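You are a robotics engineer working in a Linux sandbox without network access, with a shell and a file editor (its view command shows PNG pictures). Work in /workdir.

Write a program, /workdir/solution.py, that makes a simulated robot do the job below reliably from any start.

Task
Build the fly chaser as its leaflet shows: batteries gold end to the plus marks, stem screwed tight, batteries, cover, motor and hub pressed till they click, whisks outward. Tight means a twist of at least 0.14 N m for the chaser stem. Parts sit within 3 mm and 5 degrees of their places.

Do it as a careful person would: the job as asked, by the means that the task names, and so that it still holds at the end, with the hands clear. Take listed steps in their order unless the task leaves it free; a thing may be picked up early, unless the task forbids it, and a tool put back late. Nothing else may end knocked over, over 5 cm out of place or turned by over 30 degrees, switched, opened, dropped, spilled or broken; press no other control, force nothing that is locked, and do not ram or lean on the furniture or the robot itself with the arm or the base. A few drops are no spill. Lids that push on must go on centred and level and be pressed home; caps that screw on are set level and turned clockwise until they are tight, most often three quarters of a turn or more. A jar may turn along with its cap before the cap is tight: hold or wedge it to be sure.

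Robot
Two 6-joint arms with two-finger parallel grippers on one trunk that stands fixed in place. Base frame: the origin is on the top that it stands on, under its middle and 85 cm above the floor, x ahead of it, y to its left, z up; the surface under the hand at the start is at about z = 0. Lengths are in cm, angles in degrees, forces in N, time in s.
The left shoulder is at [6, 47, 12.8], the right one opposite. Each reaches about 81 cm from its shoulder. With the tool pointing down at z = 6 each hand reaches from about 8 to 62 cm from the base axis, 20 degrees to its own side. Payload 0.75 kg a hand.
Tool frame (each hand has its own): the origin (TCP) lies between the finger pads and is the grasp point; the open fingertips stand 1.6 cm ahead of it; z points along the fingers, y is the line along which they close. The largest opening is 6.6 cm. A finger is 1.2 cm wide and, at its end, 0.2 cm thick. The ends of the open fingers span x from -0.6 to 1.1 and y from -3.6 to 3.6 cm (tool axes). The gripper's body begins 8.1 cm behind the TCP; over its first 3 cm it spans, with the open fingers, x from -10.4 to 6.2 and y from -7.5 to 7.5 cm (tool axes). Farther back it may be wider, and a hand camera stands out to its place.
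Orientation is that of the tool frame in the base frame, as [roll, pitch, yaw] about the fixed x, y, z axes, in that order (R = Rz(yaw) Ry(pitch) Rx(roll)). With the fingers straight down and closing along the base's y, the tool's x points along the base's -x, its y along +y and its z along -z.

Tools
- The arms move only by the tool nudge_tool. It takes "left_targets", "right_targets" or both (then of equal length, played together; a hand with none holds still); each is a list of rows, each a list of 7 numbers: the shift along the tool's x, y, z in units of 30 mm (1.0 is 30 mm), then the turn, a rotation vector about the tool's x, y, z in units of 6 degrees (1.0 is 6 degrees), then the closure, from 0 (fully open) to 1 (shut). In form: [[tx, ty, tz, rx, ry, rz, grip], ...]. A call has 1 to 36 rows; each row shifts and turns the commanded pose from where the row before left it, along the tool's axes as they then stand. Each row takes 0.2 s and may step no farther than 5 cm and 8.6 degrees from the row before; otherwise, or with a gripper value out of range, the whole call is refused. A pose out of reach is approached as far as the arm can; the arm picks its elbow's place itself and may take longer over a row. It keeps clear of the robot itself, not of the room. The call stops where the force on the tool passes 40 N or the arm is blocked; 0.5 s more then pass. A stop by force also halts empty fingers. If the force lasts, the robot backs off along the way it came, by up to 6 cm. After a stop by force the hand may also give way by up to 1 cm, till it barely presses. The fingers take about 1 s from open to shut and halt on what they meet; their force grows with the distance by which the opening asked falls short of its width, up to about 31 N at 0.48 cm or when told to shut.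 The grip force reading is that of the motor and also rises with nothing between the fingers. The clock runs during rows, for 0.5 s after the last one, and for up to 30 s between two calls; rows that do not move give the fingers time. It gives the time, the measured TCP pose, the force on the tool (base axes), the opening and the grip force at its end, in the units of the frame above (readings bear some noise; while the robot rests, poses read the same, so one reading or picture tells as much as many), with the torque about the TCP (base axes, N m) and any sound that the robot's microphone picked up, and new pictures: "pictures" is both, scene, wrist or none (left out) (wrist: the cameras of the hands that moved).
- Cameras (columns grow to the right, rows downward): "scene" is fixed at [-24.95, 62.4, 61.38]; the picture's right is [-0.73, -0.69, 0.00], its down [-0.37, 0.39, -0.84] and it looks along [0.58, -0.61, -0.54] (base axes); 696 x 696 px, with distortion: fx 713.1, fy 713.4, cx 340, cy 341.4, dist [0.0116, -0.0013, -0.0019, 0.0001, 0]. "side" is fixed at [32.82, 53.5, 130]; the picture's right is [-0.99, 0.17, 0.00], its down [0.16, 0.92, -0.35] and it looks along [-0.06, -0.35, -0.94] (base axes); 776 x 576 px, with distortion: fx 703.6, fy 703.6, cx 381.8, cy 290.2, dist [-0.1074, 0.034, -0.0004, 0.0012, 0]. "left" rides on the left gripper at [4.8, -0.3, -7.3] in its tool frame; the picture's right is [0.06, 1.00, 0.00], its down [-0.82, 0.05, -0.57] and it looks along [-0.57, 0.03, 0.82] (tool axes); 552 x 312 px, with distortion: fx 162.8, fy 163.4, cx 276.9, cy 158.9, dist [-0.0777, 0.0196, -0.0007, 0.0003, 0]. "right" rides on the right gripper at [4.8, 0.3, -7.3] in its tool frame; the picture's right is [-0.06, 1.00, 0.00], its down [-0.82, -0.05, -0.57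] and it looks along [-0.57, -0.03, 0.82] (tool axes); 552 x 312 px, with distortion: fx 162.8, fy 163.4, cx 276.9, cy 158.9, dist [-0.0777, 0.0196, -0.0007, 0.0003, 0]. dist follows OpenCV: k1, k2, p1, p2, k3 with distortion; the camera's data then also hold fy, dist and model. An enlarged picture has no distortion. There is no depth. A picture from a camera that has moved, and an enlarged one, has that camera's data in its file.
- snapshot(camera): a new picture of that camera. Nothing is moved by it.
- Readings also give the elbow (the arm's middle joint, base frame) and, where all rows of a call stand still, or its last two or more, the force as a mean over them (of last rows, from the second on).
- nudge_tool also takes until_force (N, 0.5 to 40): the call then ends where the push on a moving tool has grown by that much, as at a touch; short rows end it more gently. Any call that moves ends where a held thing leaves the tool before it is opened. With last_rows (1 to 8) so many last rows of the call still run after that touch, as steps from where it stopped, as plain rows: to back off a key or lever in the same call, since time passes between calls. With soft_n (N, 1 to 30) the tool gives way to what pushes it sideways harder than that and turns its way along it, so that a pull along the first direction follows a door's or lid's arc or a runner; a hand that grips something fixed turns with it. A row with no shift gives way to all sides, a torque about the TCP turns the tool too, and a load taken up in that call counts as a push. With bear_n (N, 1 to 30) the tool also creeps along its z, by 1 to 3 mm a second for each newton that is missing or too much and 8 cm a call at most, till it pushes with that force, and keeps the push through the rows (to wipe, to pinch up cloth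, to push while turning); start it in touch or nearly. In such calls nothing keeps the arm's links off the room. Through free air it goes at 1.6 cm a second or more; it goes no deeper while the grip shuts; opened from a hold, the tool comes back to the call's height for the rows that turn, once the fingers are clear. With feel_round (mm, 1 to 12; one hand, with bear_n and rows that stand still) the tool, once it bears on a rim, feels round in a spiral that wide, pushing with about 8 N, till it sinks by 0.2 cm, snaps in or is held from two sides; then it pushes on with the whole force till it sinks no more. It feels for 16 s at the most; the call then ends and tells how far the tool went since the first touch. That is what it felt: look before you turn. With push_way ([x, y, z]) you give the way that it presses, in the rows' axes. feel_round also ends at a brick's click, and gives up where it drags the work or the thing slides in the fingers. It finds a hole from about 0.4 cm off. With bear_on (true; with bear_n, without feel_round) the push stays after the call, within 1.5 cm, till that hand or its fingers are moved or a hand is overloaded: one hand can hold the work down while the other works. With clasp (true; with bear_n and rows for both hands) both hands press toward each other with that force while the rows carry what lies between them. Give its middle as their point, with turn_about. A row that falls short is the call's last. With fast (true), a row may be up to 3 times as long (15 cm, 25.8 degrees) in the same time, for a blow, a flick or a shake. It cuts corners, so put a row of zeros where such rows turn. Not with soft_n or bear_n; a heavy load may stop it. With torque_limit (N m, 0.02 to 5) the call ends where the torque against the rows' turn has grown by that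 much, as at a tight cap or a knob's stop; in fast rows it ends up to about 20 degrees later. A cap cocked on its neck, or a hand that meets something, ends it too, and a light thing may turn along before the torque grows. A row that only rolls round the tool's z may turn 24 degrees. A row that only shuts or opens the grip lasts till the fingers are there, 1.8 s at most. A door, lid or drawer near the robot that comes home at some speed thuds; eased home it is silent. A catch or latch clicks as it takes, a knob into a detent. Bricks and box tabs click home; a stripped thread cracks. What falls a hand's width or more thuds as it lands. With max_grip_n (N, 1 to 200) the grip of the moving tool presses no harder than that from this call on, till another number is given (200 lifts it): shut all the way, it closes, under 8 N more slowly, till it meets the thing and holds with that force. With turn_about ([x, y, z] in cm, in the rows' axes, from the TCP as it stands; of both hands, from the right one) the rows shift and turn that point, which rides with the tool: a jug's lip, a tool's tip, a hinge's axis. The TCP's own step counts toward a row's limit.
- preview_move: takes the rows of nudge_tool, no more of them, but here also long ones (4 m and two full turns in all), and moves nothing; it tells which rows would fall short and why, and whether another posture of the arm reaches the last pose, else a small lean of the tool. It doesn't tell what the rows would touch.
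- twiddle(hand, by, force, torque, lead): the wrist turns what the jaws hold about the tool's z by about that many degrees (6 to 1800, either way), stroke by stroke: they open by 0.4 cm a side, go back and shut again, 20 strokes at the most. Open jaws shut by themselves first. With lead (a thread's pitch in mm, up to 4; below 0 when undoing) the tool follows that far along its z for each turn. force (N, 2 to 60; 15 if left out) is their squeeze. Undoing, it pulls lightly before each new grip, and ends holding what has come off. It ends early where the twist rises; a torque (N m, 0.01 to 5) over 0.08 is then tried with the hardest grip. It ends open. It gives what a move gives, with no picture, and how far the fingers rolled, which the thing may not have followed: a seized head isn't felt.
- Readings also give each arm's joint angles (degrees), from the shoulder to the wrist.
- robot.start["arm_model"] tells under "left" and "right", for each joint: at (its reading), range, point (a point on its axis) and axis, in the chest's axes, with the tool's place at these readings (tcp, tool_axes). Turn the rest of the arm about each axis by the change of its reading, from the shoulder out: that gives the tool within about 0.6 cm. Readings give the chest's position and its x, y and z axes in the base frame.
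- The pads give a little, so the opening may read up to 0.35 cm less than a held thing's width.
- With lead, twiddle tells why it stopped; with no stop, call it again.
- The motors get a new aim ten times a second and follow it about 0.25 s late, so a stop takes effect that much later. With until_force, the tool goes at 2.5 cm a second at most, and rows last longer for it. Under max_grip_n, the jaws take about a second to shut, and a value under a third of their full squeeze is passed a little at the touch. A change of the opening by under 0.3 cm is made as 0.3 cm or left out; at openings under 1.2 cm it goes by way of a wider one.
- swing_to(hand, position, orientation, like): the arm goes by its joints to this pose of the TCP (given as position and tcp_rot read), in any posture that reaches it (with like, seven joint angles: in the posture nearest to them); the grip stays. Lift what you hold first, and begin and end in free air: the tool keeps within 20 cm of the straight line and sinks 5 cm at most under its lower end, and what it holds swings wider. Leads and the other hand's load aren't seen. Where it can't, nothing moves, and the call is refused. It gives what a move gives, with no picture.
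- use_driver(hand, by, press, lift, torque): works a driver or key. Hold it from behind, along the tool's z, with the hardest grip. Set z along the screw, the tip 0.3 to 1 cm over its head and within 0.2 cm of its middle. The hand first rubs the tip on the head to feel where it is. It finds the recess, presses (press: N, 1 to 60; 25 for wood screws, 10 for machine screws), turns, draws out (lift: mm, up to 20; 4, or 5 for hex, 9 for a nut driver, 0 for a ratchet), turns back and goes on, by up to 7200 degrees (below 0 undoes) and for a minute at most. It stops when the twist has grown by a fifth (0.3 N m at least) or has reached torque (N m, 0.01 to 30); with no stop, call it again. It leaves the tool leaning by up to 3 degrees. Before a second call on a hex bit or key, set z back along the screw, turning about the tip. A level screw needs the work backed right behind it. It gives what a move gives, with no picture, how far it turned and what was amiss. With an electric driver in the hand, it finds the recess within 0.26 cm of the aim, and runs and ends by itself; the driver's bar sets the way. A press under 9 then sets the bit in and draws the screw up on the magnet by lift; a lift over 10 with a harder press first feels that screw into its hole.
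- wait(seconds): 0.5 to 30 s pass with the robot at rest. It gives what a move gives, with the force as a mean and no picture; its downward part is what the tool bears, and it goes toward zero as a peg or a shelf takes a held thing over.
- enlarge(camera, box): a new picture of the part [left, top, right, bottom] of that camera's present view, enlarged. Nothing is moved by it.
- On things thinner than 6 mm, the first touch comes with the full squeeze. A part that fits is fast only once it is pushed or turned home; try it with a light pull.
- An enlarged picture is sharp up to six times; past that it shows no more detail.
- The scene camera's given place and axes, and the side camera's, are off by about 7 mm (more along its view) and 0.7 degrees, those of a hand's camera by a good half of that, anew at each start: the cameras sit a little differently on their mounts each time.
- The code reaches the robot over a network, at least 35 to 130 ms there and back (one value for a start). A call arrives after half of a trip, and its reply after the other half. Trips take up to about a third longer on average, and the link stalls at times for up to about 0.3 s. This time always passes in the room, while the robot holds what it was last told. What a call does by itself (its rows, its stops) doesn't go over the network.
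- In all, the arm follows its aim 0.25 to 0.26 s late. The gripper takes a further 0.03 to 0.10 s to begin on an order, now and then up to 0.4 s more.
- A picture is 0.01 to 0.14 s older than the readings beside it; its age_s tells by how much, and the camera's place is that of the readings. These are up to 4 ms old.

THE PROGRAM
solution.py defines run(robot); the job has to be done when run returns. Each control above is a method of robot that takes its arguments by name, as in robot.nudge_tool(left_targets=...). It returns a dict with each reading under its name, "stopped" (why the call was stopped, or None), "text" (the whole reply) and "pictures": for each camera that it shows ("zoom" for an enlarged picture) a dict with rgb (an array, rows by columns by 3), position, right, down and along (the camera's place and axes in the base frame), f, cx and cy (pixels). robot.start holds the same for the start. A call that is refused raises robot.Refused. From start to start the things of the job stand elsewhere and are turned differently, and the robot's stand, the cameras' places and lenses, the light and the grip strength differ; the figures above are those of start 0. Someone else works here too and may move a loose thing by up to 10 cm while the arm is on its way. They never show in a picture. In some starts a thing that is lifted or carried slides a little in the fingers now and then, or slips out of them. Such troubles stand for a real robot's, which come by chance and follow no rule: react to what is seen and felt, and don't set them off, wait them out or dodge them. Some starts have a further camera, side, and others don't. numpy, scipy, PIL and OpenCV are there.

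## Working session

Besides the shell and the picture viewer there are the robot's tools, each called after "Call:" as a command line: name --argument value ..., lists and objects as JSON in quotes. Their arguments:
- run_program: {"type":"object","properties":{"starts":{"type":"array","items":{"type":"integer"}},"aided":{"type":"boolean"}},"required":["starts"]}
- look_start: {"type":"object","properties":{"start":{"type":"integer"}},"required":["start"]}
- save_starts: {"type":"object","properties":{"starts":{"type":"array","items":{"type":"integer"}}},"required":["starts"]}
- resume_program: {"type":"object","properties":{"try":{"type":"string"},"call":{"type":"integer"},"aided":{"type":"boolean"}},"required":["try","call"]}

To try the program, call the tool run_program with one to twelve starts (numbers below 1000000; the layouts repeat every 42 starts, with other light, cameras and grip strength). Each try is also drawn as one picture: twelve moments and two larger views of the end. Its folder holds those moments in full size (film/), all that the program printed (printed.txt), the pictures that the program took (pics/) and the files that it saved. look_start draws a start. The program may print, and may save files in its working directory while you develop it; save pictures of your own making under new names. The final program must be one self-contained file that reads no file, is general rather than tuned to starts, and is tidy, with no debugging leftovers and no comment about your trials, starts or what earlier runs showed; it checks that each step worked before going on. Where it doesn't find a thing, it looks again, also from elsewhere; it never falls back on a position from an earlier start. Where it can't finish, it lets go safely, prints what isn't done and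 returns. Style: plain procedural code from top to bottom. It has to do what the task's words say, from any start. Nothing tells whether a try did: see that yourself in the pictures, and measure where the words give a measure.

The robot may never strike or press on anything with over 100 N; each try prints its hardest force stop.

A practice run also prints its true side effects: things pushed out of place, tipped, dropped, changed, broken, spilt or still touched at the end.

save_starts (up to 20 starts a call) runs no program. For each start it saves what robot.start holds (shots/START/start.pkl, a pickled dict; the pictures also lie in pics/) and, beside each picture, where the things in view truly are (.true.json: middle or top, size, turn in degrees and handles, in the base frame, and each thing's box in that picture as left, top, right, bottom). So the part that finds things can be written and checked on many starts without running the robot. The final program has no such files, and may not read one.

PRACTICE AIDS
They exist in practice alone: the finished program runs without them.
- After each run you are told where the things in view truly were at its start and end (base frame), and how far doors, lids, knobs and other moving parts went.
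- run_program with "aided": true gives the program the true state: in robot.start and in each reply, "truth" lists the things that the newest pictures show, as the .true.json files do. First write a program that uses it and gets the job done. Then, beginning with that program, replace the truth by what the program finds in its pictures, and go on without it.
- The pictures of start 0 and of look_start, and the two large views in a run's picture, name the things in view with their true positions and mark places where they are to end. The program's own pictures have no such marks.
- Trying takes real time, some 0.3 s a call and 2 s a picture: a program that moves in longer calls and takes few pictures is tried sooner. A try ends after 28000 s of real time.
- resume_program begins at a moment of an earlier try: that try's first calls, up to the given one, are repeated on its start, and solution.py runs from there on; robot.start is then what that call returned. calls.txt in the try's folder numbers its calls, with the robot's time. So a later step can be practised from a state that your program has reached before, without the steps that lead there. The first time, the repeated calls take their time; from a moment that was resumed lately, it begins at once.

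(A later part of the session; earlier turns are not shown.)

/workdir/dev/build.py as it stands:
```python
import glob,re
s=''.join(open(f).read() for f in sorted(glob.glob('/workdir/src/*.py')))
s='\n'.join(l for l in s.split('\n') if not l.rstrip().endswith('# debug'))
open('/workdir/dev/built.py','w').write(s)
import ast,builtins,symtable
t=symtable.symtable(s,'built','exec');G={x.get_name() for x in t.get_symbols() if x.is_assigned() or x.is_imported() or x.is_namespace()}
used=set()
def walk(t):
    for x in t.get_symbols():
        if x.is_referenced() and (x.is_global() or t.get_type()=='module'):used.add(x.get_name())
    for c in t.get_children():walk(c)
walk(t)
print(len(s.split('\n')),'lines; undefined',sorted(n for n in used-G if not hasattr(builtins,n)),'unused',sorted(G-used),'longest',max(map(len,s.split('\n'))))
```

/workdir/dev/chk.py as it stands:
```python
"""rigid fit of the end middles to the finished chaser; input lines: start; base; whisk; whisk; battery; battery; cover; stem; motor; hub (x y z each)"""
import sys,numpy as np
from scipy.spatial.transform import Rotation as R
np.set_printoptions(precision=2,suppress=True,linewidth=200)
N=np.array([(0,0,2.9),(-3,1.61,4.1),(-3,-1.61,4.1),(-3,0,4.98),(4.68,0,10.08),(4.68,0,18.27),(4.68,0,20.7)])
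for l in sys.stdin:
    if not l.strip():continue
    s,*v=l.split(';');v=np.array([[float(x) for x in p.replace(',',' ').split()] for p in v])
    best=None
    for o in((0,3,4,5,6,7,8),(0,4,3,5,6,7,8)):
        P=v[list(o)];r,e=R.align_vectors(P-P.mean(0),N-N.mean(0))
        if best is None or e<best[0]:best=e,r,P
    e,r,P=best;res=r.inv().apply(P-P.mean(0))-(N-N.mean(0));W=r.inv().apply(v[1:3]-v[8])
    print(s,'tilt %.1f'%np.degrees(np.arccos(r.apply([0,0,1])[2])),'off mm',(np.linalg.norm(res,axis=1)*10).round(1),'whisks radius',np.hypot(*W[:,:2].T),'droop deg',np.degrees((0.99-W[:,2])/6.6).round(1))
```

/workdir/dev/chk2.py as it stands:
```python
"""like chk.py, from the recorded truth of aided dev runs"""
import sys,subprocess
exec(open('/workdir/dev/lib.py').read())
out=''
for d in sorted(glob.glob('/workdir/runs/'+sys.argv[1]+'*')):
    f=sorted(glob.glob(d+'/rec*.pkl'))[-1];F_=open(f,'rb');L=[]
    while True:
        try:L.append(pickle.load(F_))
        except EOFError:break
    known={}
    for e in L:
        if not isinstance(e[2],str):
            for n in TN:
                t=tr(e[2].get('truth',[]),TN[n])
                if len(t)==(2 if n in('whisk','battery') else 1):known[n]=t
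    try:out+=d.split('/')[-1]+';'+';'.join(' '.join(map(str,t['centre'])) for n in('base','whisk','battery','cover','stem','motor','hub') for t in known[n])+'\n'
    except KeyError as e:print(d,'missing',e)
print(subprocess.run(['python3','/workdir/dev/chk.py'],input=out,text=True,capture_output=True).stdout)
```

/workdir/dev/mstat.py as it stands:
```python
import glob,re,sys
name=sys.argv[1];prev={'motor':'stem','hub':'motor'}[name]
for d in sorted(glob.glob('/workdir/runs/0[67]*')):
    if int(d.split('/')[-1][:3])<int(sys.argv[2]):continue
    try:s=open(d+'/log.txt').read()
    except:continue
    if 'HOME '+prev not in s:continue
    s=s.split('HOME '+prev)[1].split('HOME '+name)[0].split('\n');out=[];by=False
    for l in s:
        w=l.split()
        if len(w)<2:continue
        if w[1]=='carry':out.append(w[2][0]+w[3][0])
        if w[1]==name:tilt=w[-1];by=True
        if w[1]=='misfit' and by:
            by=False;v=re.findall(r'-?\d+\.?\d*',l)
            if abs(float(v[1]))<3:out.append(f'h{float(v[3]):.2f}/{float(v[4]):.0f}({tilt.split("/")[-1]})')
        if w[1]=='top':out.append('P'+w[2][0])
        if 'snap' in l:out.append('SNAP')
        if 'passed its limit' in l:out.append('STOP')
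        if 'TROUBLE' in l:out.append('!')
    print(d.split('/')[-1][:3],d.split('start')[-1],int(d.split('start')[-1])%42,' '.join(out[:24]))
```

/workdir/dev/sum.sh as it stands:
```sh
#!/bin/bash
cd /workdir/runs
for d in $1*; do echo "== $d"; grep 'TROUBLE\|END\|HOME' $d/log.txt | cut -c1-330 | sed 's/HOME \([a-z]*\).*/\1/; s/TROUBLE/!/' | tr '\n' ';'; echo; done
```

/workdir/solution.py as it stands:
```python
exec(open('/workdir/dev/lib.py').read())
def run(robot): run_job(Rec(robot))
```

```bash
cd /workdir; bash dev/sum.sh 086; python3 dev/mstat.py motor 70 | tail -3; python3 dev/chk2.py 086
```

```text
== 086_start8503
181 battery;212 ! the fingers do not get at the battery;250 ! the fingers do not get at the battery;333 battery;450 cover;631 stem;716 motor;827 hub;901 whisk;979 whisk;983 END base[22.1, 19.0, 2.8]/178/2 cover[25.1, 18.8, 4.9]/177/2 stem[17.3, 19.2, 9.8]/-99/2 motor[17.1, 19.2, 18.0]/-3/2 hub[17.0, 19.2, 20.4]/-96/2 whisk[17.9, 27.8, 21.1]/84/3 whisk[16.0, 10.5, 21.1]/-96/4;
== 086_start8505
177 battery;256 battery;345 cover;506 stem;603 motor;710 hub;785 whisk;799 ! the whisk is not where it was seen;997 whisk;1001 END base[22.0, 16.9, 2.9]/121/0 cover[23.6, 14.4, 5.0]/-59/0 stem[19.7, 20.9, 10.1]/-78/0 motor[19.7, 20.9, 18.3]/-119/2 hub[19.8, 20.8, 20.7]/121/2 whisk[24.3, 13.4, 21.3]/-59/4 whisk[15.3, 28.3, 21.6]/121/2;
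== 086_start8507
177 battery;268 battery;383 cover;549 stem;644 motor;765 hub;798 ! the whisk has slid in the fingers;899 whisk;1008 whisk;1012 END base[24.7, 6.3, 2.8]/-173/1 cover[27.7, 6.6, 4.9]/7/1 stem[20.0, 5.7, 9.9]/160/1 motor[19.8, 5.7, 18.0]/-139/1 hub[19.7, 5.7, 20.5]/67/1 whisk[16.4, -2.3, 21.1]/-113/3 whisk[23.0, 13.8, 21.2]/67/4;
== 086_start8514
189 battery;261 battery;270 ! the cover is not where it should be;455 cover;611 stem;706 motor;814 hub;888 whisk;971 whisk;975 END base[20.6, 5.0, 2.8]/-43/5 cover[18.2, 7.0, 4.6]/-43/5 stem[23.3, 1.8, 10.2]/-76/5 motor[22.6, 1.9, 18.3]/111/5 hub[22.4, 1.9, 20.8]/-89/5 whisk[22.5, -6.8, 21.5]/-88/6 whisk[22.1, 10.6, 21.5]/91/6;
== 086_start8518
126 ! the fingers do not get at the battery;293 battery;370 battery;454 cover;628 stem;719 motor;829 hub;903 whisk;981 whisk;986 END base[16.2, -0.9, 2.7]/-174/2 cover[19.1, -0.6, 4.9]/-174/2 stem[11.3, -1.4, 9.7]/-30/2 motor[11.1, -1.4, 17.9]/2/2 hub[11.0, -1.5, 20.4]/-96/2 whisk[11.9, 7.1, 21.3]/84/2 whisk[10.1, -10.1, 20.8]/-96/4;
== 086_start8526
218 battery;300 battery;387 cover;552 stem;654 motor;760 hub;893 whisk;927 ! the whisk has slid in the fingers;976 ! the fingers missed the whisk;1004 ! the whisk has slid in the fingers;1160 whisk;1164 END base[23.0, -0.2, 2.8]/-19/2 cover[20.1, 0.8, 4.7]/162/2 stem[27.1, -1.6, 10.1]/-38/2 motor[26.8, -1.7, 18.3]/-89/3 hub[26.7, -1.7, 20.7]/100/3 whisk[25.2, 6.8, 21.5]/100/4 whisk[28.1, -10.3, 21.4]/-80/4;
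076 8421 21 rd h0.97/1(1) Pl SNAP h0.10/4(5) Pl h0.03/1(0)
076 8463 21 rd h0.92/2(1) Pl STOP h0.62/16(16) ! h0.62/16(16) ! ! ! ! ! ! ! ! ! ! ! ! ! !
076 857619 21 rd h0.38/1(0) Pl SNAP h-0.11/2(2)
086_start8503 tilt 1.5 off mm [0.6 0.6 0.4 0.4 0.4 0.4 0.4] whisks radius [8.65 8.75] droop deg [2.9 2.1]
086_start8505 tilt 0.6 off mm [0.5 0.9 0.1 0.6 0.6 0.5 0.9] whisks radius [8.66 8.75] droop deg [2.9 1.2]
086_start8507 tilt 1.2 off mm [0.6 0.4 0.4 0.4 0.6 0.7 0.3] whisks radius [8.65 8.75] droop deg [2.6 3.3]
086_start8514 tilt 5.0 off mm [0.7 0.2 0.6 0.6 0.3 0.8 0.1] whisks radius [8.71 8.7 ] droop deg [3.2 1.7]
086_start8518 tilt 1.7 off mm [0.3 0.9 0.6 0.1 0.6 0.7 0.6] whisks radius [8.65 8.64] droop deg [1.2 4.7]
086_start8526 tilt 2.3 off mm [0.5 0.7 0.7 0.4 0.9 0.2 0.4] whisks radius [8.63 8.72] droop deg [1.2 3. ]
```

```bash
cd /workdir; sed -i "s#runs/0\[67\]\*#runs/0[6-9]*#" dev/mstat.py; python3 dev/mstat.py motor 86; python3 dev/mstat.py hub 86; for d in runs/086*; do grep -B1 "snap" $d/log.txt | grep upright | cut -c1-120; grep -c upright $d/log.txt; done; cat dev/chk2.py; cat dev/chk.py; cat dev/fin.txt | head -3
```

```text
086 8503 19 ld SNAP h-0.24/2(2)
086 8505 21 rd SNAP h0.19/1(2)
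086 8507 23 rd SNAP h-0.17/1(2)
086 8514 30 rd SNAP h0.18/1(5)
086 8518 34 rd SNAP h-0.01/2(2)
086 8526 0 rd SNAP h-0.21/2(4)
086 8503 19 rd h0.24/1(2) Pl SNAP h0.05/1(2)
086 8505 21 ld h0.26/1(2) Pl SNAP h0.04/1(2)
086 8507 23 rd h0.22/1(2) Pl SNAP h0.12/0(1)
086 8514 30 rd h0.26/1(5) Pl SNAP h0.16/0(5)
086 8518 34 h-18.80/14(14) rd h0.27/2(2) Pr SNAP h0.14/0(1)
086 8526 0 rd h0.20/0(3) Pr SNAP h0.11/0(3)
703 upright [ 0.19  0.08 -1.51  1.75 -0.62  0.87] [-1.   1.  20.2]
10
588 upright [ 0.1  -0.   -1.47 -0.31  0.69  0.23] [-2.5 -4.6 18.9]
16
630 upright [ 0.04 -0.02 -1.58 -0.69  0.54 -0.8 ] [-0.4  3.  17.6]
11
692 upright [ 0.09 -0.03 -1.49 -0.12  1.57 -0.11] [ 0.7  2.7 24.7]
18
705 upright [ 0.18 -0.02 -1.49 -0.57 -0.5  -1.15] [-6.6 -0.4 20.5]
14
640 upright [-0.05  0.01 -1.51 -1.01  1.15  0.85] [ 0.7  3.5 26.9]
22
"""like chk.py, from the recorded truth of aided dev runs"""
import sys,subprocess
exec(open('/workdir/dev/lib.py').read())
out=''
for d in sorted(glob.glob('/workdir/runs/'+sys.argv[1]+'*')):
    f=sorted(glob.glob(d+'/rec*.pkl'))[-1];F_=open(f,'rb');L=[]
    while True:
        try:L.append(pickle.load(F_))
        except EOFError:break
    known={}
    for e in L:
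        if not isinstance(e[2],str):
            for n in TN:
                t=tr(e[2].get('truth',[]),TN[n])
                if len(t)==(2 if n in('whisk','battery') else 1):known[n]=t
    try:out+=d.split('/')[-1]+';'+';'.join(' '.join(map(str,t['centre'])) for n in('base','whisk','battery','cover','stem','motor','hub') for t in known[n])+'\n'
    except KeyError as e:print(d,'missing',e)
print(subprocess.run(['python3','/workdir/dev/chk.py'],input=out,text=True,capture_output=True).stdout)
"""rigid fit of the end middles to the finished chaser; input lines: start; base; whisk; whisk; battery; battery; cover; stem; motor; hub (x y z each)"""
import sys,numpy as np
from scipy.spatial.transform import Rotation as R
np.set_printoptions(precision=2,suppress=True,linewidth=200)
N=np.array([(0,0,2.9),(-3,1.61,4.1),(-3,-1.61,4.1),(-3,0,4.98),(4.68,0,10.08),(4.68,0,18.27),(4.68,0,20.7)])
for l in sys.stdin:
    if not l.strip():continue
    s,*v=l.split(';');v=np.array([[float(x) for x in p.replace(',',' ').split()] for p in v])
    best=None
    for o in((0,3,4,5,6,7,8),(0,4,3,5,6,7,8)):
        P=v[list(o)];r,e=R.align_vectors(P-P.mean(0),N-N.mean(0))
        if best is None or e<best[0]:best=e,r,P
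    e,r,P=best;res=r.inv().apply(P-P.mean(0))-(N-N.mean(0));W=r.inv().apply(v[1:3]-v[8])
    print(s,'tilt %.1f'%np.degrees(np.arccos(r.apply([0,0,1])[2])),'off mm',(np.linalg.norm(res,axis=1)*10).round(1),'whisks radius',np.hypot(*W[:,:2].T),'droop deg',np.degrees((0.99-W[:,2])/6.6).round(1))
572442; 29.9, 9.9, 2.9; 34.7, 7.8, 21.3; 23.5, 21.0, 21.5; 28.8, 6.7, 4.1; 31.9, 7.2, 4.1; 30.4, 6.9, 5.0; 29.1, 14.4, 10.1; 29.1, 14.4, 18.3; 29.1, 14.4, 20.7
657384; 23.0, -0.2, 2.8; 30.1, 6.4, 21.5; 23.3, -9.6, 21.4; 19.6, -0.6, 3.9; 20.7, 2.4, 3.9; 20.1, 0.9, 4.7; 27.1, -1.7, 10.1; 26.8, -1.7, 18.3; 26.7, -1.7, 20.7
716886; 20.5, 5.0, 2.7; 24.5, -6.4, 21.8; 20.0, 10.4, 21.2; 17.1, 5.8, 3.7; 19.3, 8.2, 3.8; 18.1, 7.0, 4.6; 23.3, 1.9, 10.2; 22.5, 2.0, 18.3; 22.3, 2.0, 20.8
```

View /workdir/runs/086_start8518/film.png

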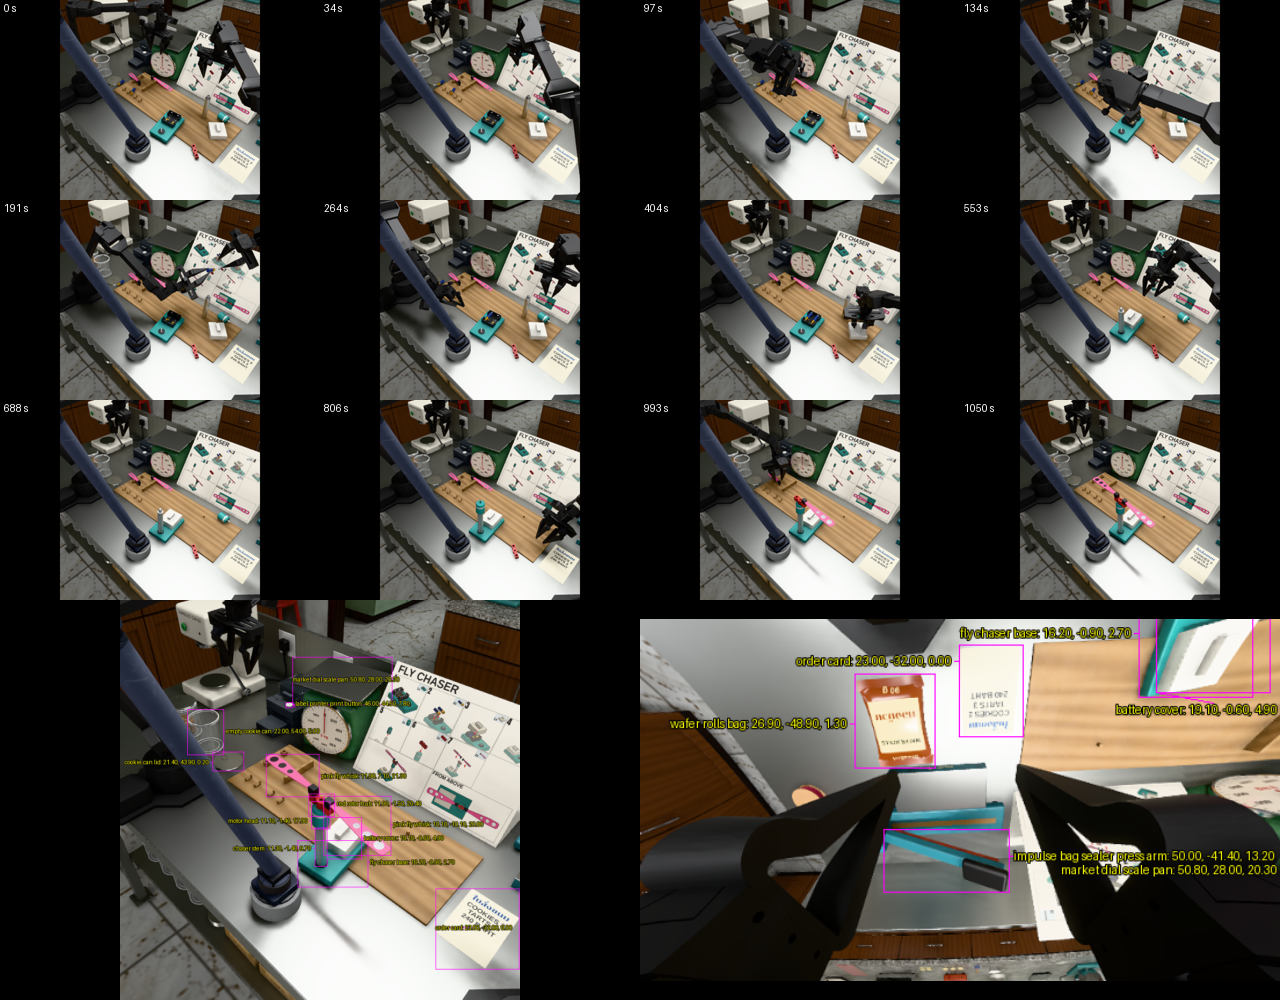

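```bash
cd /workdir; python3 dev/build.py; cp dev/built.py solution.py; cp dev/built.py dev/sol_087.py; grep -n "debug\|note(\|open(\|pickle\|truth\|dump(\|save_state\|trace" solution.py | head; python3 -m pyflakes solution.py 2>&1 | head; head -30 solution.py; python3 -c "
import random;random.seed(77)
for l in (21,30):
    s=random.randrange(3000,23000)*42+l;print(s,s%42)"
```

```text
2399 lines; undefined [] unused ['clear_of_hand', 'run'] longest 148
1994:    return max(part['T'] @ ALIKE[part['name']], key=lambda T: np.trace(T[:3, :3].T @ place[:3, :3]))
python3.13: No module named pyflakes
"""Builds the fly chaser: batteries, cover, stem, motor, hub and whisks, in the leaflet's order.

The hands' cameras find every part by fitting its shape to the edges in their pictures.  One hand takes the part, hands
it over or lays it down where that is needed, and lowers it into its seat while the other hand's camera watches.
Push fits are pressed till they click and the stem is twisted till it is tight.  Each part is checked by sight before the next.
"""
from contextlib import suppress
from itertools import islice, product

import cv2
import numpy as np
from numpy.linalg import inv
from scipy.sparse.csgraph import dijkstra
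from scipy.spatial import ConvexHull
from scipy.spatial.distance import cdist
from scipy.spatial.transform import Rotation

# ---------------------------------------------------------------------------
# Poses are 4 x 4 matrices; lengths are in cm and angles in degrees.
# ---------------------------------------------------------------------------

X, Y, Z = np.eye(3)


def rot(vector):
    return cv2.Rodrigues(np.radians(np.asarray(vector, float)))[0]


def rotvec(R):
    return np.degrees(Rotation.from_matrix(R[:3, :3]).as_rotvec())
473823 21
574548 30
```

Call:
run_program --starts '[512538,198617,370595,213606,954772,475992]' --aided false

```text
start 512538: the program ran to its end; ended at 1130 s after 1036 calls; force stops 0; side effects: none; picture: runs/087_start512538/film.png
truly, at the start (base frame, cm): fly chaser base middle [35.2, -4.1, 2.9], turned -173.0 degrees; pink fly whisk middle [35.8, 17.3, 2.0], turned -154.0 degrees; pink fly whisk middle [41.1, 30.8, 1.2], turned 176.0 degrees; chaser battery middle [32.8, 8.8, 1.5], turned 169.0 degrees; chaser battery middle [15.9, 17.5, 0.7], turned -61.0 degrees; battery cover middle [20.4, -18.3, 2.7], turned 24.0 degrees; chaser stem middle [37.7, -19.0, 7.5], turned 90.0 degrees; motor head middle [46.6, -26.4, 1.6], turned 15.0 degrees; red rotor hub middle [31.7, -30.0, 1.6], turned -110.0 degrees; small parts board middle [32.2, -4.0, 1.6], turned -90.0 degrees; market dial scale pan middle [61.6, 17.8, 20.3], slid to 0.0 (shut 0.0, open 1.6); cookie can lid middle [26.5, 33.5, 0.2], turned 90.0 degrees; label printer print button middle [51.0, 34.5, 7.8], slid to -0.0 (shut 0.0, open 0.2); market dial scale middle [61.3, 17.8, 8.5], turned -89.0 degrees; fly chaser leaflet middle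 [58.0, -14.5, 13.3], turned -90.0 degrees; label printer roll cover middle [58.3, 37.0, 10.4], turned to -0.0 degrees (shut 0.0, open 100.0)
truly, at the end (base frame, cm): fly chaser base middle [35.1, -4.3, 2.9], turned -172.0 degrees; pink fly whisk middle [32.0, -13.6, 21.4], turned -81.0 degrees; pink fly whisk middle [29.1, 3.6, 21.5], turned 99.0 degrees; chaser battery middle [37.8, -2.3, 4.1], turned -172.0 degrees; chaser battery middle [38.3, -5.5, 4.1], turned -172.0 degrees; battery cover middle [38.1, -3.9, 5.0], turned 8.0 degrees; chaser stem middle [30.5, -5.0, 10.1], turned -153.0 degrees; motor head middle [30.5, -5.0, 18.3], turned 151.0 degrees; red rotor hub middle [30.5, -5.0, 20.7], turned 99.0 degrees; cookie can lid middle [27.0, 55.0, 10.2], turned 90.0 degrees; empty cookie can middle [27.0, 44.0, 5.0], turned 90.0 degrees; cookie can lid middle [26.5, 33.5, 0.2], turned 90.0 degrees; order card middle [28.0, -42.0, 0.0], turned -90.0 degrees; cashew cookie middle [27.0, 55.0, 4.3], turned 90.0 degrees; full cookie can middle [27.0, 55.0, 5.0], turned 90.0 degrees; cashew cookie middle [27.0, 55.0, 3.4], turned 90.0 degrees
truly, parts that move: market dial scale pan slides from 0 (shut) to 16 (open) mm: 0 at the start, 0 to 0 on the way, 0 at the end; label printer print button slides from 0 (shut) to 2 (open) mm: -0 at the start, -0 to -0 on the way, -0 at the end; label printer roll cover turns from 0 (shut) to 100 (open) degrees: -0 at the start, -0 to -0 on the way, -0 at the end; can seamer lifting lever turns from 0 (shut) to 50 (open) degrees: 0 at the start, 0 to 0 on the way, 0 at the end; impulse bag sealer press arm turns from -24 (shut) to 0 (open) degrees: -24 at the start, -24 to -24 on the way, -24 at the end

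start 198617: the program ran to its end; ended at 1108 s after 1026 calls; force stops 0; side effects: none; picture: runs/087_start198617/film.png
truly, at the start (base frame, cm): fly chaser base middle [21.7, 5.0, 2.9], turned 131.0 degrees; pink fly whisk middle [32.2, 27.3, 2.4], turned -90.0 degrees; pink fly whisk middle [42.4, 24.9, 1.2], turned -101.0 degrees; chaser battery middle [21.2, 20.3, 1.5], turned -29.0 degrees; chaser battery middle [27.2, 21.4, 1.5], turned 120.0 degrees; battery cover middle [19.5, -21.1, 2.6], turned 113.0 degrees; chaser stem middle [37.7, -9.0, 7.5], turned 90.0 degrees; motor head middle [38.5, -23.8, 2.4], turned 173.0 degrees; red rotor hub middle [35.1, -14.7, 1.6], turned 166.0 degrees; small parts board middle [32.2, 6.0, 1.6], turned -90.0 degrees; fly chaser leaflet middle [57.9, -4.8, 13.3], turned -89.0 degrees; market dial scale pan middle [57.3, 28.9, 20.3], slid to 0.0 (shut 0.0, open 1.6); order card middle [28.0, -32.0, 0.0], turned -90.0 degrees; market dial scale middle [57.0, 28.8, 8.5], turned -76.0 degrees; cookie can lid middle [26.5, 43.5, 0.2], turned 90.0 degrees; label printer print button middle [51.0, 44.5, 7.8], slid to -0.0 (shut 0.0, open 0.2)
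truly, at the end (base frame, cm): fly chaser base middle [21.3, 5.1, 2.9], turned 129.0 degrees; pink fly whisk middle [13.2, 0.3, 20.5], turned -110.0 degrees; pink fly whisk middle [19.1, 16.6, 21.4], turned 70.0 degrees; chaser battery middle [24.2, 3.8, 4.5], turned 130.0 degrees; chaser battery middle [21.8, 1.7, 4.2], turned 129.0 degrees; battery cover middle [22.9, 2.7, 5.1], turned -52.0 degrees; chaser stem middle [17.5, 8.6, 9.7], turned -133.0 degrees; motor head middle [16.5, 8.5, 17.8], turned 54.0 degrees; red rotor hub middle [16.2, 8.5, 20.3], turned -110.0 degrees; cookie can lid middle [26.5, 43.5, 0.2], turned 90.0 degrees; order card middle [28.0, -32.0, 0.0], turned -90.0 degrees; empty cookie can middle [27.0, 54.0, 5.0], turned 90.0 degrees; wafer rolls bag middle [31.9, -48.9, 1.3]; cookie can lid middle [27.0, 65.0, 10.2], turned 90.0 degrees; impulse bag sealer press arm middle [55.0, -41.4, 13.2], turned to -24.0 degrees (shut -24.0, open 0.0); label printer print button middle [51.0, 44.5, 7.8], slid to -0.0 (shut 0.0, open 0.2)
truly, parts that move: market dial scale pan slides from 0 (shut) to 16 (open) mm: 0 at the start, 0 to 0 on the way, 0 at the end; label printer print button slides from 0 (shut) to 2 (open) mm: -0 at the start, -0 to -0 on the way, -0 at the end; impulse bag sealer press arm turns from -24 (shut) to 0 (open) degrees: -24 at the start, -24 to -24 on the way, -24 at the end; impulse bag sealer film dial turns from 0 (shut) to 90 (open) degrees: 0 at the start, 0 to 0 on the way, 0 at the end; label printer roll cover turns from 0 (shut) to 100 (open) degrees: -0 at the start, -0 to -0 on the way, -0 at the end
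motor: the motor slipped out of the fingers

start 370595: the program ran to its end; ended at 1005 s after 879 calls; force stops 0; side effects: none; picture: runs/087_start370595/film.png
truly, at the start (base frame, cm): fly chaser base middle [24.3, -7.7, 2.8], turned 15.0 degrees; pink fly whisk middle [32.2, 27.3, 2.4], turned -90.0 degrees; pink fly whisk middle [23.5, 16.6, 0.8], turned -43.0 degrees; chaser battery middle [25.6, 35.8, 1.5], turned 71.0 degrees; chaser battery middle [16.3, 28.2, 0.7], turned 89.0 degrees; battery cover middle [33.7, -22.5, 2.8], turned -77.0 degrees; chaser stem middle [37.7, -9.0, 7.5], turned 90.0 degrees; motor head middle [43.2, -15.3, 2.4], turned 112.0 degrees; red rotor hub middle [23.1, -20.6, 1.6], turned 172.0 degrees; market dial scale pan middle [55.4, 29.1, 20.3], slid to 0.0 (shut 0.0, open 1.6); market dial scale middle [55.1, 29.1, 8.5], turned -90.0 degrees; small parts board middle [32.2, 6.0, 1.6], turned -90.0 degrees; order card middle [28.0, -32.0, 0.0], turned -90.0 degrees; label printer print button middle [51.0, 44.5, 7.8], slid to -0.0 (shut 0.0, open 0.2); fly chaser leaflet middle [58.6, -4.7, 13.3], turned -90.0 degrees; cookie can lid middle [26.5, 43.5, 0.2], turned 90.0 degrees
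truly, at the end (base frame, cm): fly chaser base middle [24.3, -8.0, 2.8], turned 13.0 degrees; pink fly whisk middle [28.7, 1.7, 21.4], turned 87.0 degrees; pink fly whisk middle [27.9, -15.6, 21.4], turned -93.0 degrees; chaser battery middle [21.0, -7.1, 3.9], turned 13.0 degrees; chaser battery middle [21.7, -10.2, 4.0], turned 13.0 degrees; battery cover middle [21.3, -8.6, 4.8], turned 13.0 degrees; chaser stem middle [28.6, -6.9, 10.1], turned -29.0 degrees; motor head middle [28.4, -6.9, 18.3], turned -178.0 degrees; red rotor hub middle [28.3, -6.9, 20.7], turned -93.0 degrees; cookie can lid middle [26.5, 43.5, 0.2], turned 90.0 degrees; order card middle [28.0, -32.0, 0.0], turned -90.0 degrees; empty cookie can middle [27.0, 54.0, 5.0], turned 90.0 degrees; wafer rolls bag middle [31.9, -48.9, 1.3]; cookie can lid middle [27.0, 65.0, 10.2], turned 90.0 degrees; market dial scale pan middle [55.4, 29.1, 20.3], slid to 0.0 (shut 0.0, open 1.6); impulse bag sealer press arm middle [55.0, -41.4, 13.2], turned to -24.0 degrees (shut -24.0, open 0.0)
truly, parts that move: market dial scale pan slides from 0 (shut) to 16 (open) mm: 0 at the start, 0 to 0 on the way, 0 at the end; label printer print button slides from 0 (shut) to 2 (open) mm: -0 at the start, -0 to -0 on the way, -0 at the end; impulse bag sealer press arm turns from -24 (shut) to 0 (open) degrees: -24 at the start, -24 to -24 on the way, -24 at the end; impulse bag sealer film dial turns from 0 (shut) to 90 (open) degrees: 0 at the start, 0 to 0 on the way, 0 at the end; label printer roll cover turns from 0 (shut) to 100 (open) degrees: -0 at the start, -0 to -0 on the way, -0 at the end

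start 213606: the program ran to its end; ended at 1231 s after 1162 calls; force stops 1, the hardest at 40 N; side effects: none; picture: runs/087_start213606/film.png
truly, at the start (base frame, cm): fly chaser base middle [30.8, 7.9, 2.9], turned -80.0 degrees; pink fly whisk middle [32.1, 26.8, 2.4], turned -89.0 degrees; pink fly whisk middle [39.1, 19.2, 1.5], turned -91.0 degrees; chaser battery middle [29.5, 36.3, 1.5], turned 179.0 degrees; chaser battery middle [26.6, 22.7, 1.5], turned -96.0 degrees; battery cover middle [20.6, -25.4, 2.5], turned 3.0 degrees; chaser stem middle [38.0, -9.4, 7.5], turned 91.0 degrees; motor head middle [38.8, -4.0, 2.5], turned 165.0 degrees; red rotor hub middle [32.6, -24.8, 1.6], turned -9.0 degrees; small parts board middle [32.3, 5.5, 1.6], turned -89.0 degrees; fly chaser leaflet middle [58.5, -4.4, 13.3], turned -94.0 degrees; market dial scale pan middle [61.3, 27.9, 20.3], slid to 0.0 (shut 0.0, open 1.6); order card middle [28.5, -32.6, 0.0], turned -89.0 degrees; market dial scale middle [60.9, 27.9, 8.5], turned -92.0 degrees; cookie can lid middle [26.5, 43.5, 0.2], turned 90.0 degrees; label printer print button middle [51.0, 44.5, 7.8], slid to -0.0 (shut 0.0, open 0.2)
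truly, at the end (base frame, cm): fly chaser base middle [30.6, 8.1, 2.9], turned -80.0 degrees; pink fly whisk middle [32.2, 12.2, 21.4], turned 85.0 degrees; pink fly whisk middle [30.6, -5.0, 21.4], turned -95.0 degrees; chaser battery middle [31.6, 11.4, 4.1], turned -80.0 degrees; chaser battery middle [28.5, 10.8, 4.1], turned -79.0 degrees; battery cover middle [30.1, 11.1, 5.0], turned -80.0 degrees; chaser stem middle [31.4, 3.6, 10.1], turned -161.0 degrees; motor head middle [31.4, 3.6, 18.3], turned -159.0 degrees; red rotor hub middle [31.4, 3.6, 20.7], turned -95.0 degrees; cookie can lid middle [26.5, 43.5, 0.2], turned 90.0 degrees; order card middle [28.5, -32.6, 0.0], turned -89.0 degrees; empty cookie can middle [27.0, 54.0, 5.0], turned 90.0 degrees; wafer rolls bag middle [31.9, -48.9, 1.3]; cookie can lid middle [27.0, 65.0, 10.2], turned 90.0 degrees; impulse bag sealer press arm middle [55.0, -41.4, 13.2], turned to -24.0 degrees (shut -24.0, open 0.0); label printer print button middle [51.0, 44.5, 7.8], slid to -0.0 (shut 0.0, open 0.2)
truly, parts that move: market dial scale pan slides from 0 (shut) to 16 (open) mm: 0 at the start, 0 to 0 on the way, 0 at the end; label printer print button slides from 0 (shut) to 2 (open) mm: -0 at the start, -0 to -0 on the way, -0 at the end; impulse bag sealer press arm turns from -24 (shut) to 0 (open) degrees: -24 at the start, -24 to -24 on the way, -24 at the end; label printer roll cover turns from 0 (shut) to 100 (open) degrees: -0 at the start, -0 to -0 on the way, -0 at the end; impulse bag sealer film dial turns from 0 (shut) to 90 (open) degrees: 0 at the start, 0 to 0 on the way, 0 at the end
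battery: the fingers missed the battery
battery: the fingers missed the battery
battery: the battery slipped out of the fingers

start 954772: the program ran to its end; ended at 1117 s after 1022 calls; force stops 0; side effects: none; picture: runs/087_start954772/film.png
truly, at the start (base frame, cm): fly chaser base middle [27.4, 3.6, 2.9], turned -179.0 degrees; pink fly whisk middle [31.7, 27.5, 2.2], turned 76.0 degrees; pink fly whisk middle [38.7, 27.4, 2.4], turned -90.0 degrees; chaser battery middle [50.3, 23.0, 0.7], turned 80.0 degrees; chaser battery middle [22.2, 29.9, 1.5], turned 114.0 degrees; battery cover middle [23.7, -11.0, 2.8], turned -162.0 degrees; chaser stem middle [37.7, -9.0, 7.5], turned 90.0 degrees; motor head middle [46.9, -8.9, 1.6], turned 0.0 degrees; red rotor hub middle [31.3, -24.2, 1.6], turned -163.0 degrees; small parts board middle [32.2, 6.0, 1.6], turned -90.0 degrees; fly chaser leaflet middle [58.0, -4.5, 13.3], turned -90.0 degrees; order card middle [28.0, -32.0, 0.0], turned -90.0 degrees; market dial scale pan middle [59.8, 28.6, 20.3], slid to 0.0 (shut 0.0, open 1.6); cookie can lid middle [26.5, 43.5, 0.2], turned 90.0 degrees; impulse bag sealer press arm middle [55.0, -41.4, 13.2], turned to -24.0 degrees (shut -24.0, open 0.0); market dial scale middle [59.4, 28.5, 8.5], turned -77.0 degrees
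truly, at the end (base frame, cm): fly chaser base middle [27.4, 3.6, 2.9], turned 178.0 degrees; pink fly whisk middle [24.8, -4.7, 21.4], turned -77.0 degrees; pink fly whisk middle [20.9, 12.3, 21.4], turned 103.0 degrees; chaser battery middle [30.4, 1.9, 4.1], turned 178.0 degrees; chaser battery middle [30.5, 5.1, 4.1], turned 178.0 degrees; battery cover middle [30.4, 3.5, 5.0], turned -3.0 degrees; chaser stem middle [22.8, 3.8, 10.1], turned 176.0 degrees; motor head middle [22.8, 3.8, 18.3], turned 7.0 degrees; red rotor hub middle [22.8, 3.8, 20.7], turned 103.0 degrees; cookie can lid middle [26.5, 43.5, 0.2], turned 90.0 degrees; order card middle [28.0, -32.0, 0.0], turned -90.0 degrees; empty cookie can middle [27.0, 54.0, 5.0], turned 90.0 degrees; wafer rolls bag middle [32.0, -48.9, 1.3]; cookie can lid middle [27.0, 65.0, 10.2], turned 90.0 degrees; impulse bag sealer press arm middle [55.0, -41.4, 13.2], turned to -24.0 degrees (shut -24.0, open 0.0); label printer print button middle [51.0, 44.5, 7.8], slid to -0.0 (shut 0.0, open 0.2)
truly, parts that move: market dial scale pan slides from 0 (shut) to 16 (open) mm: 0 at the start, 0 to 0 on the way, 0 at the end; impulse bag sealer press arm turns from -24 (shut) to 0 (open) degrees: -24 at the start, -24 to -24 on the way, -24 at the end; label printer print button slides from 0 (shut) to 2 (open) mm: -0 at the start, -0 to -0 on the way, -0 at the end; label printer roll cover turns from 0 (shut) to 100 (open) degrees: -0 at the start, -0 to -0 on the way, -0 at the end; impulse bag sealer film dial turns from 0 (shut) to 90 (open) degrees: 0 at the start, 0 to 0 on the way, 0 at the end
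motor: the motor and the stem do not show as they should

start 475992: the program ran to its end; ended at 1166 s after 1064 calls; force stops 0; side effects: none; picture: runs/087_start475992/film.png
truly, at the start (base frame, cm): fly chaser base middle [25.3, 11.1, 2.9], turned 169.0 degrees; pink fly whisk middle [41.4, 23.0, 1.6], turned 130.0 degrees; pink fly whisk middle [18.8, 25.9, 1.2], turned 87.0 degrees; chaser battery middle [30.3, 27.9, 1.5], turned 116.0 degrees; chaser battery middle [38.2, 37.0, 1.5], turned -53.0 degrees; battery cover middle [20.2, -10.7, 2.7], turned 58.0 degrees; chaser stem middle [37.5, -8.6, 7.5], turned 91.0 degrees; motor head middle [41.1, 5.9, 2.4], turned 164.0 degrees; red rotor hub middle [31.6, -13.7, 1.6], turned 176.0 degrees; small parts board middle [31.7, 6.3, 1.6], turned -89.0 degrees; market dial scale pan middle [59.9, 28.7, 20.3], slid to 0.0 (shut 0.0, open 1.6); label printer print button middle [51.0, 44.5, 7.8], slid to -0.0 (shut 0.0, open 0.2); market dial scale middle [59.6, 28.7, 8.5], turned -81.0 degrees; cookie can lid middle [26.5, 43.5, 0.2], turned 90.0 degrees; fly chaser leaflet middle [58.0, -4.5, 13.3], turned -90.0 degrees; label printer roll cover middle [58.3, 47.0, 10.4], turned to -0.0 degrees (shut 0.0, open 100.0)
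truly, at the end (base frame, cm): fly chaser base middle [25.3, 11.4, 2.9], turned 167.0 degrees; pink fly whisk middle [22.7, 21.0, 21.3], turned 77.0 degrees; pink fly whisk middle [18.8, 4.1, 21.5], turned -103.0 degrees; chaser battery middle [28.5, 12.3, 4.1], turned 167.0 degrees; chaser battery middle [27.8, 9.2, 4.1], turned 167.0 degrees; battery cover middle [28.2, 10.7, 5.0], turned -13.0 degrees; chaser stem middle [20.8, 12.5, 10.1], turned 89.0 degrees; motor head middle [20.8, 12.5, 18.3], turned -113.0 degrees; red rotor hub middle [20.7, 12.5, 20.7], turned 77.0 degrees; cookie can lid middle [26.5, 43.5, 0.2], turned 90.0 degrees; order card middle [28.0, -32.0, 0.0], turned -90.0 degrees; empty cookie can middle [27.0, 54.0, 5.0], turned 90.0 degrees; wafer rolls bag middle [32.0, -48.9, 1.3]; cookie can lid middle [27.0, 65.0, 10.2], turned 90.0 degrees; label printer print button middle [51.0, 44.5, 7.8], slid to -0.0 (shut 0.0, open 0.2); impulse bag sealer press arm middle [55.0, -41.4, 13.2], turned to -24.0 degrees (shut -24.0, open 0.0)
truly, parts that move: market dial scale pan slides from 0 (shut) to 16 (open) mm: 0 at the start, 0 to 0 on the way, 0 at the end; label printer print button slides from 0 (shut) to 2 (open) mm: -0 at the start, -0 to -0 on the way, -0 at the end; label printer roll cover turns from 0 (shut) to 100 (open) degrees: -0 at the start, -0 to -0 on the way, -0 at the end; impulse bag sealer press arm turns from -24 (shut) to 0 (open) degrees: -24 at the start, -24 to -24 on the way, -24 at the end; impulse bag sealer film dial turns from 0 (shut) to 90 (open) degrees: 0 at the start, 0 to 0 on the way, 0 at the end
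whisk: the whisk is not where it was seen
```

```bash
cd /workdir; cat > dev/fin2.txt <<'E'
512538; 35.1, -4.3, 2.9; 32.0, -13.6, 21.4; 29.1, 3.6, 21.5; 37.8, -2.3, 4.1; 38.3, -5.5, 4.1; 38.1, -3.9, 5.0; 30.5, -5.0, 10.1; 30.5, -5.0, 18.3; 30.5, -5.0, 20.7
198617; 21.3, 5.1, 2.9; 13.2, 0.3, 20.5; 19.1, 16.6, 21.4; 24.2, 3.8, 4.5; 21.8, 1.7, 4.2; 22.9, 2.7, 5.1; 17.5, 8.6, 9.7; 16.5, 8.5, 17.8; 16.2, 8.5, 20.3
370595; 24.3, -8.0, 2.8; 28.7, 1.7, 21.4; 27.9, -15.6, 21.4; 21.0, -7.1, 3.9; 21.7, -10.2, 4.0; 21.3, -8.6, 4.8; 28.6, -6.9, 10.1; 28.4, -6.9, 18.3; 28.3, -6.9, 20.7
213606; 30.6, 8.1, 2.9; 32.2, 12.2, 21.4; 30.6, -5.0, 21.4; 31.6, 11.4, 4.1; 28.5, 10.8, 4.1; 30.1, 11.1, 5.0; 31.4, 3.6, 10.1; 31.4, 3.6, 18.3; 31.4, 3.6, 20.7
954772; 27.4, 3.6, 2.9; 24.8, -4.7, 21.4; 20.9, 12.3, 21.4; 30.4, 1.9, 4.1; 30.5, 5.1, 4.1; 30.4, 3.5, 5.0; 22.8, 3.8, 10.1; 22.8, 3.8, 18.3; 22.8, 3.8, 20.7
475992; 25.3, 11.4, 2.9; 22.7, 21.0, 21.3; 18.8, 4.1, 21.5; 28.5, 12.3, 4.1; 27.8, 9.2, 4.1; 28.2, 10.7, 5.0; 20.8, 12.5, 10.1; 20.8, 12.5, 18.3; 20.7, 12.5, 20.7
E
python3 dev/chk.py < dev/fin2.txt
```

```text
512538 tilt 0.1 off mm [0.2 0.1 0.4 0.3 0.2 0.1 0.2] whisks radius [8.73 8.71] droop deg [2.5 1.7]
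198617 tilt 6.9 off mm [0.3 0.7 0.8 0.8 0.4 0.5 0.4] whisks radius [8.71 8.65] droop deg [2.9 3. ]
370595 tilt 1.7 off mm [0.2 0.4 0.7 0.4 0.5 0.1 0.4] whisks radius [8.61 8.71] droop deg [2.4 2.7]
213606 tilt 0.2 off mm [0.4 0.5 0.3 0.5 0.4 0.1 0.3] whisks radius [8.63 8.64] droop deg [2.2 2.8]
954772 tilt 0.2 off mm [0.3 0.3 0.1 0.4 0.3 0.1 0.2] whisks radius [8.73 8.71] droop deg [2.6 2.5]
475992 tilt 0.1 off mm [0.4 0.5 0.7 0.3 0.7 0.5 0.6] whisks radius [8.73 8.61] droop deg [3.3 1.7]
```

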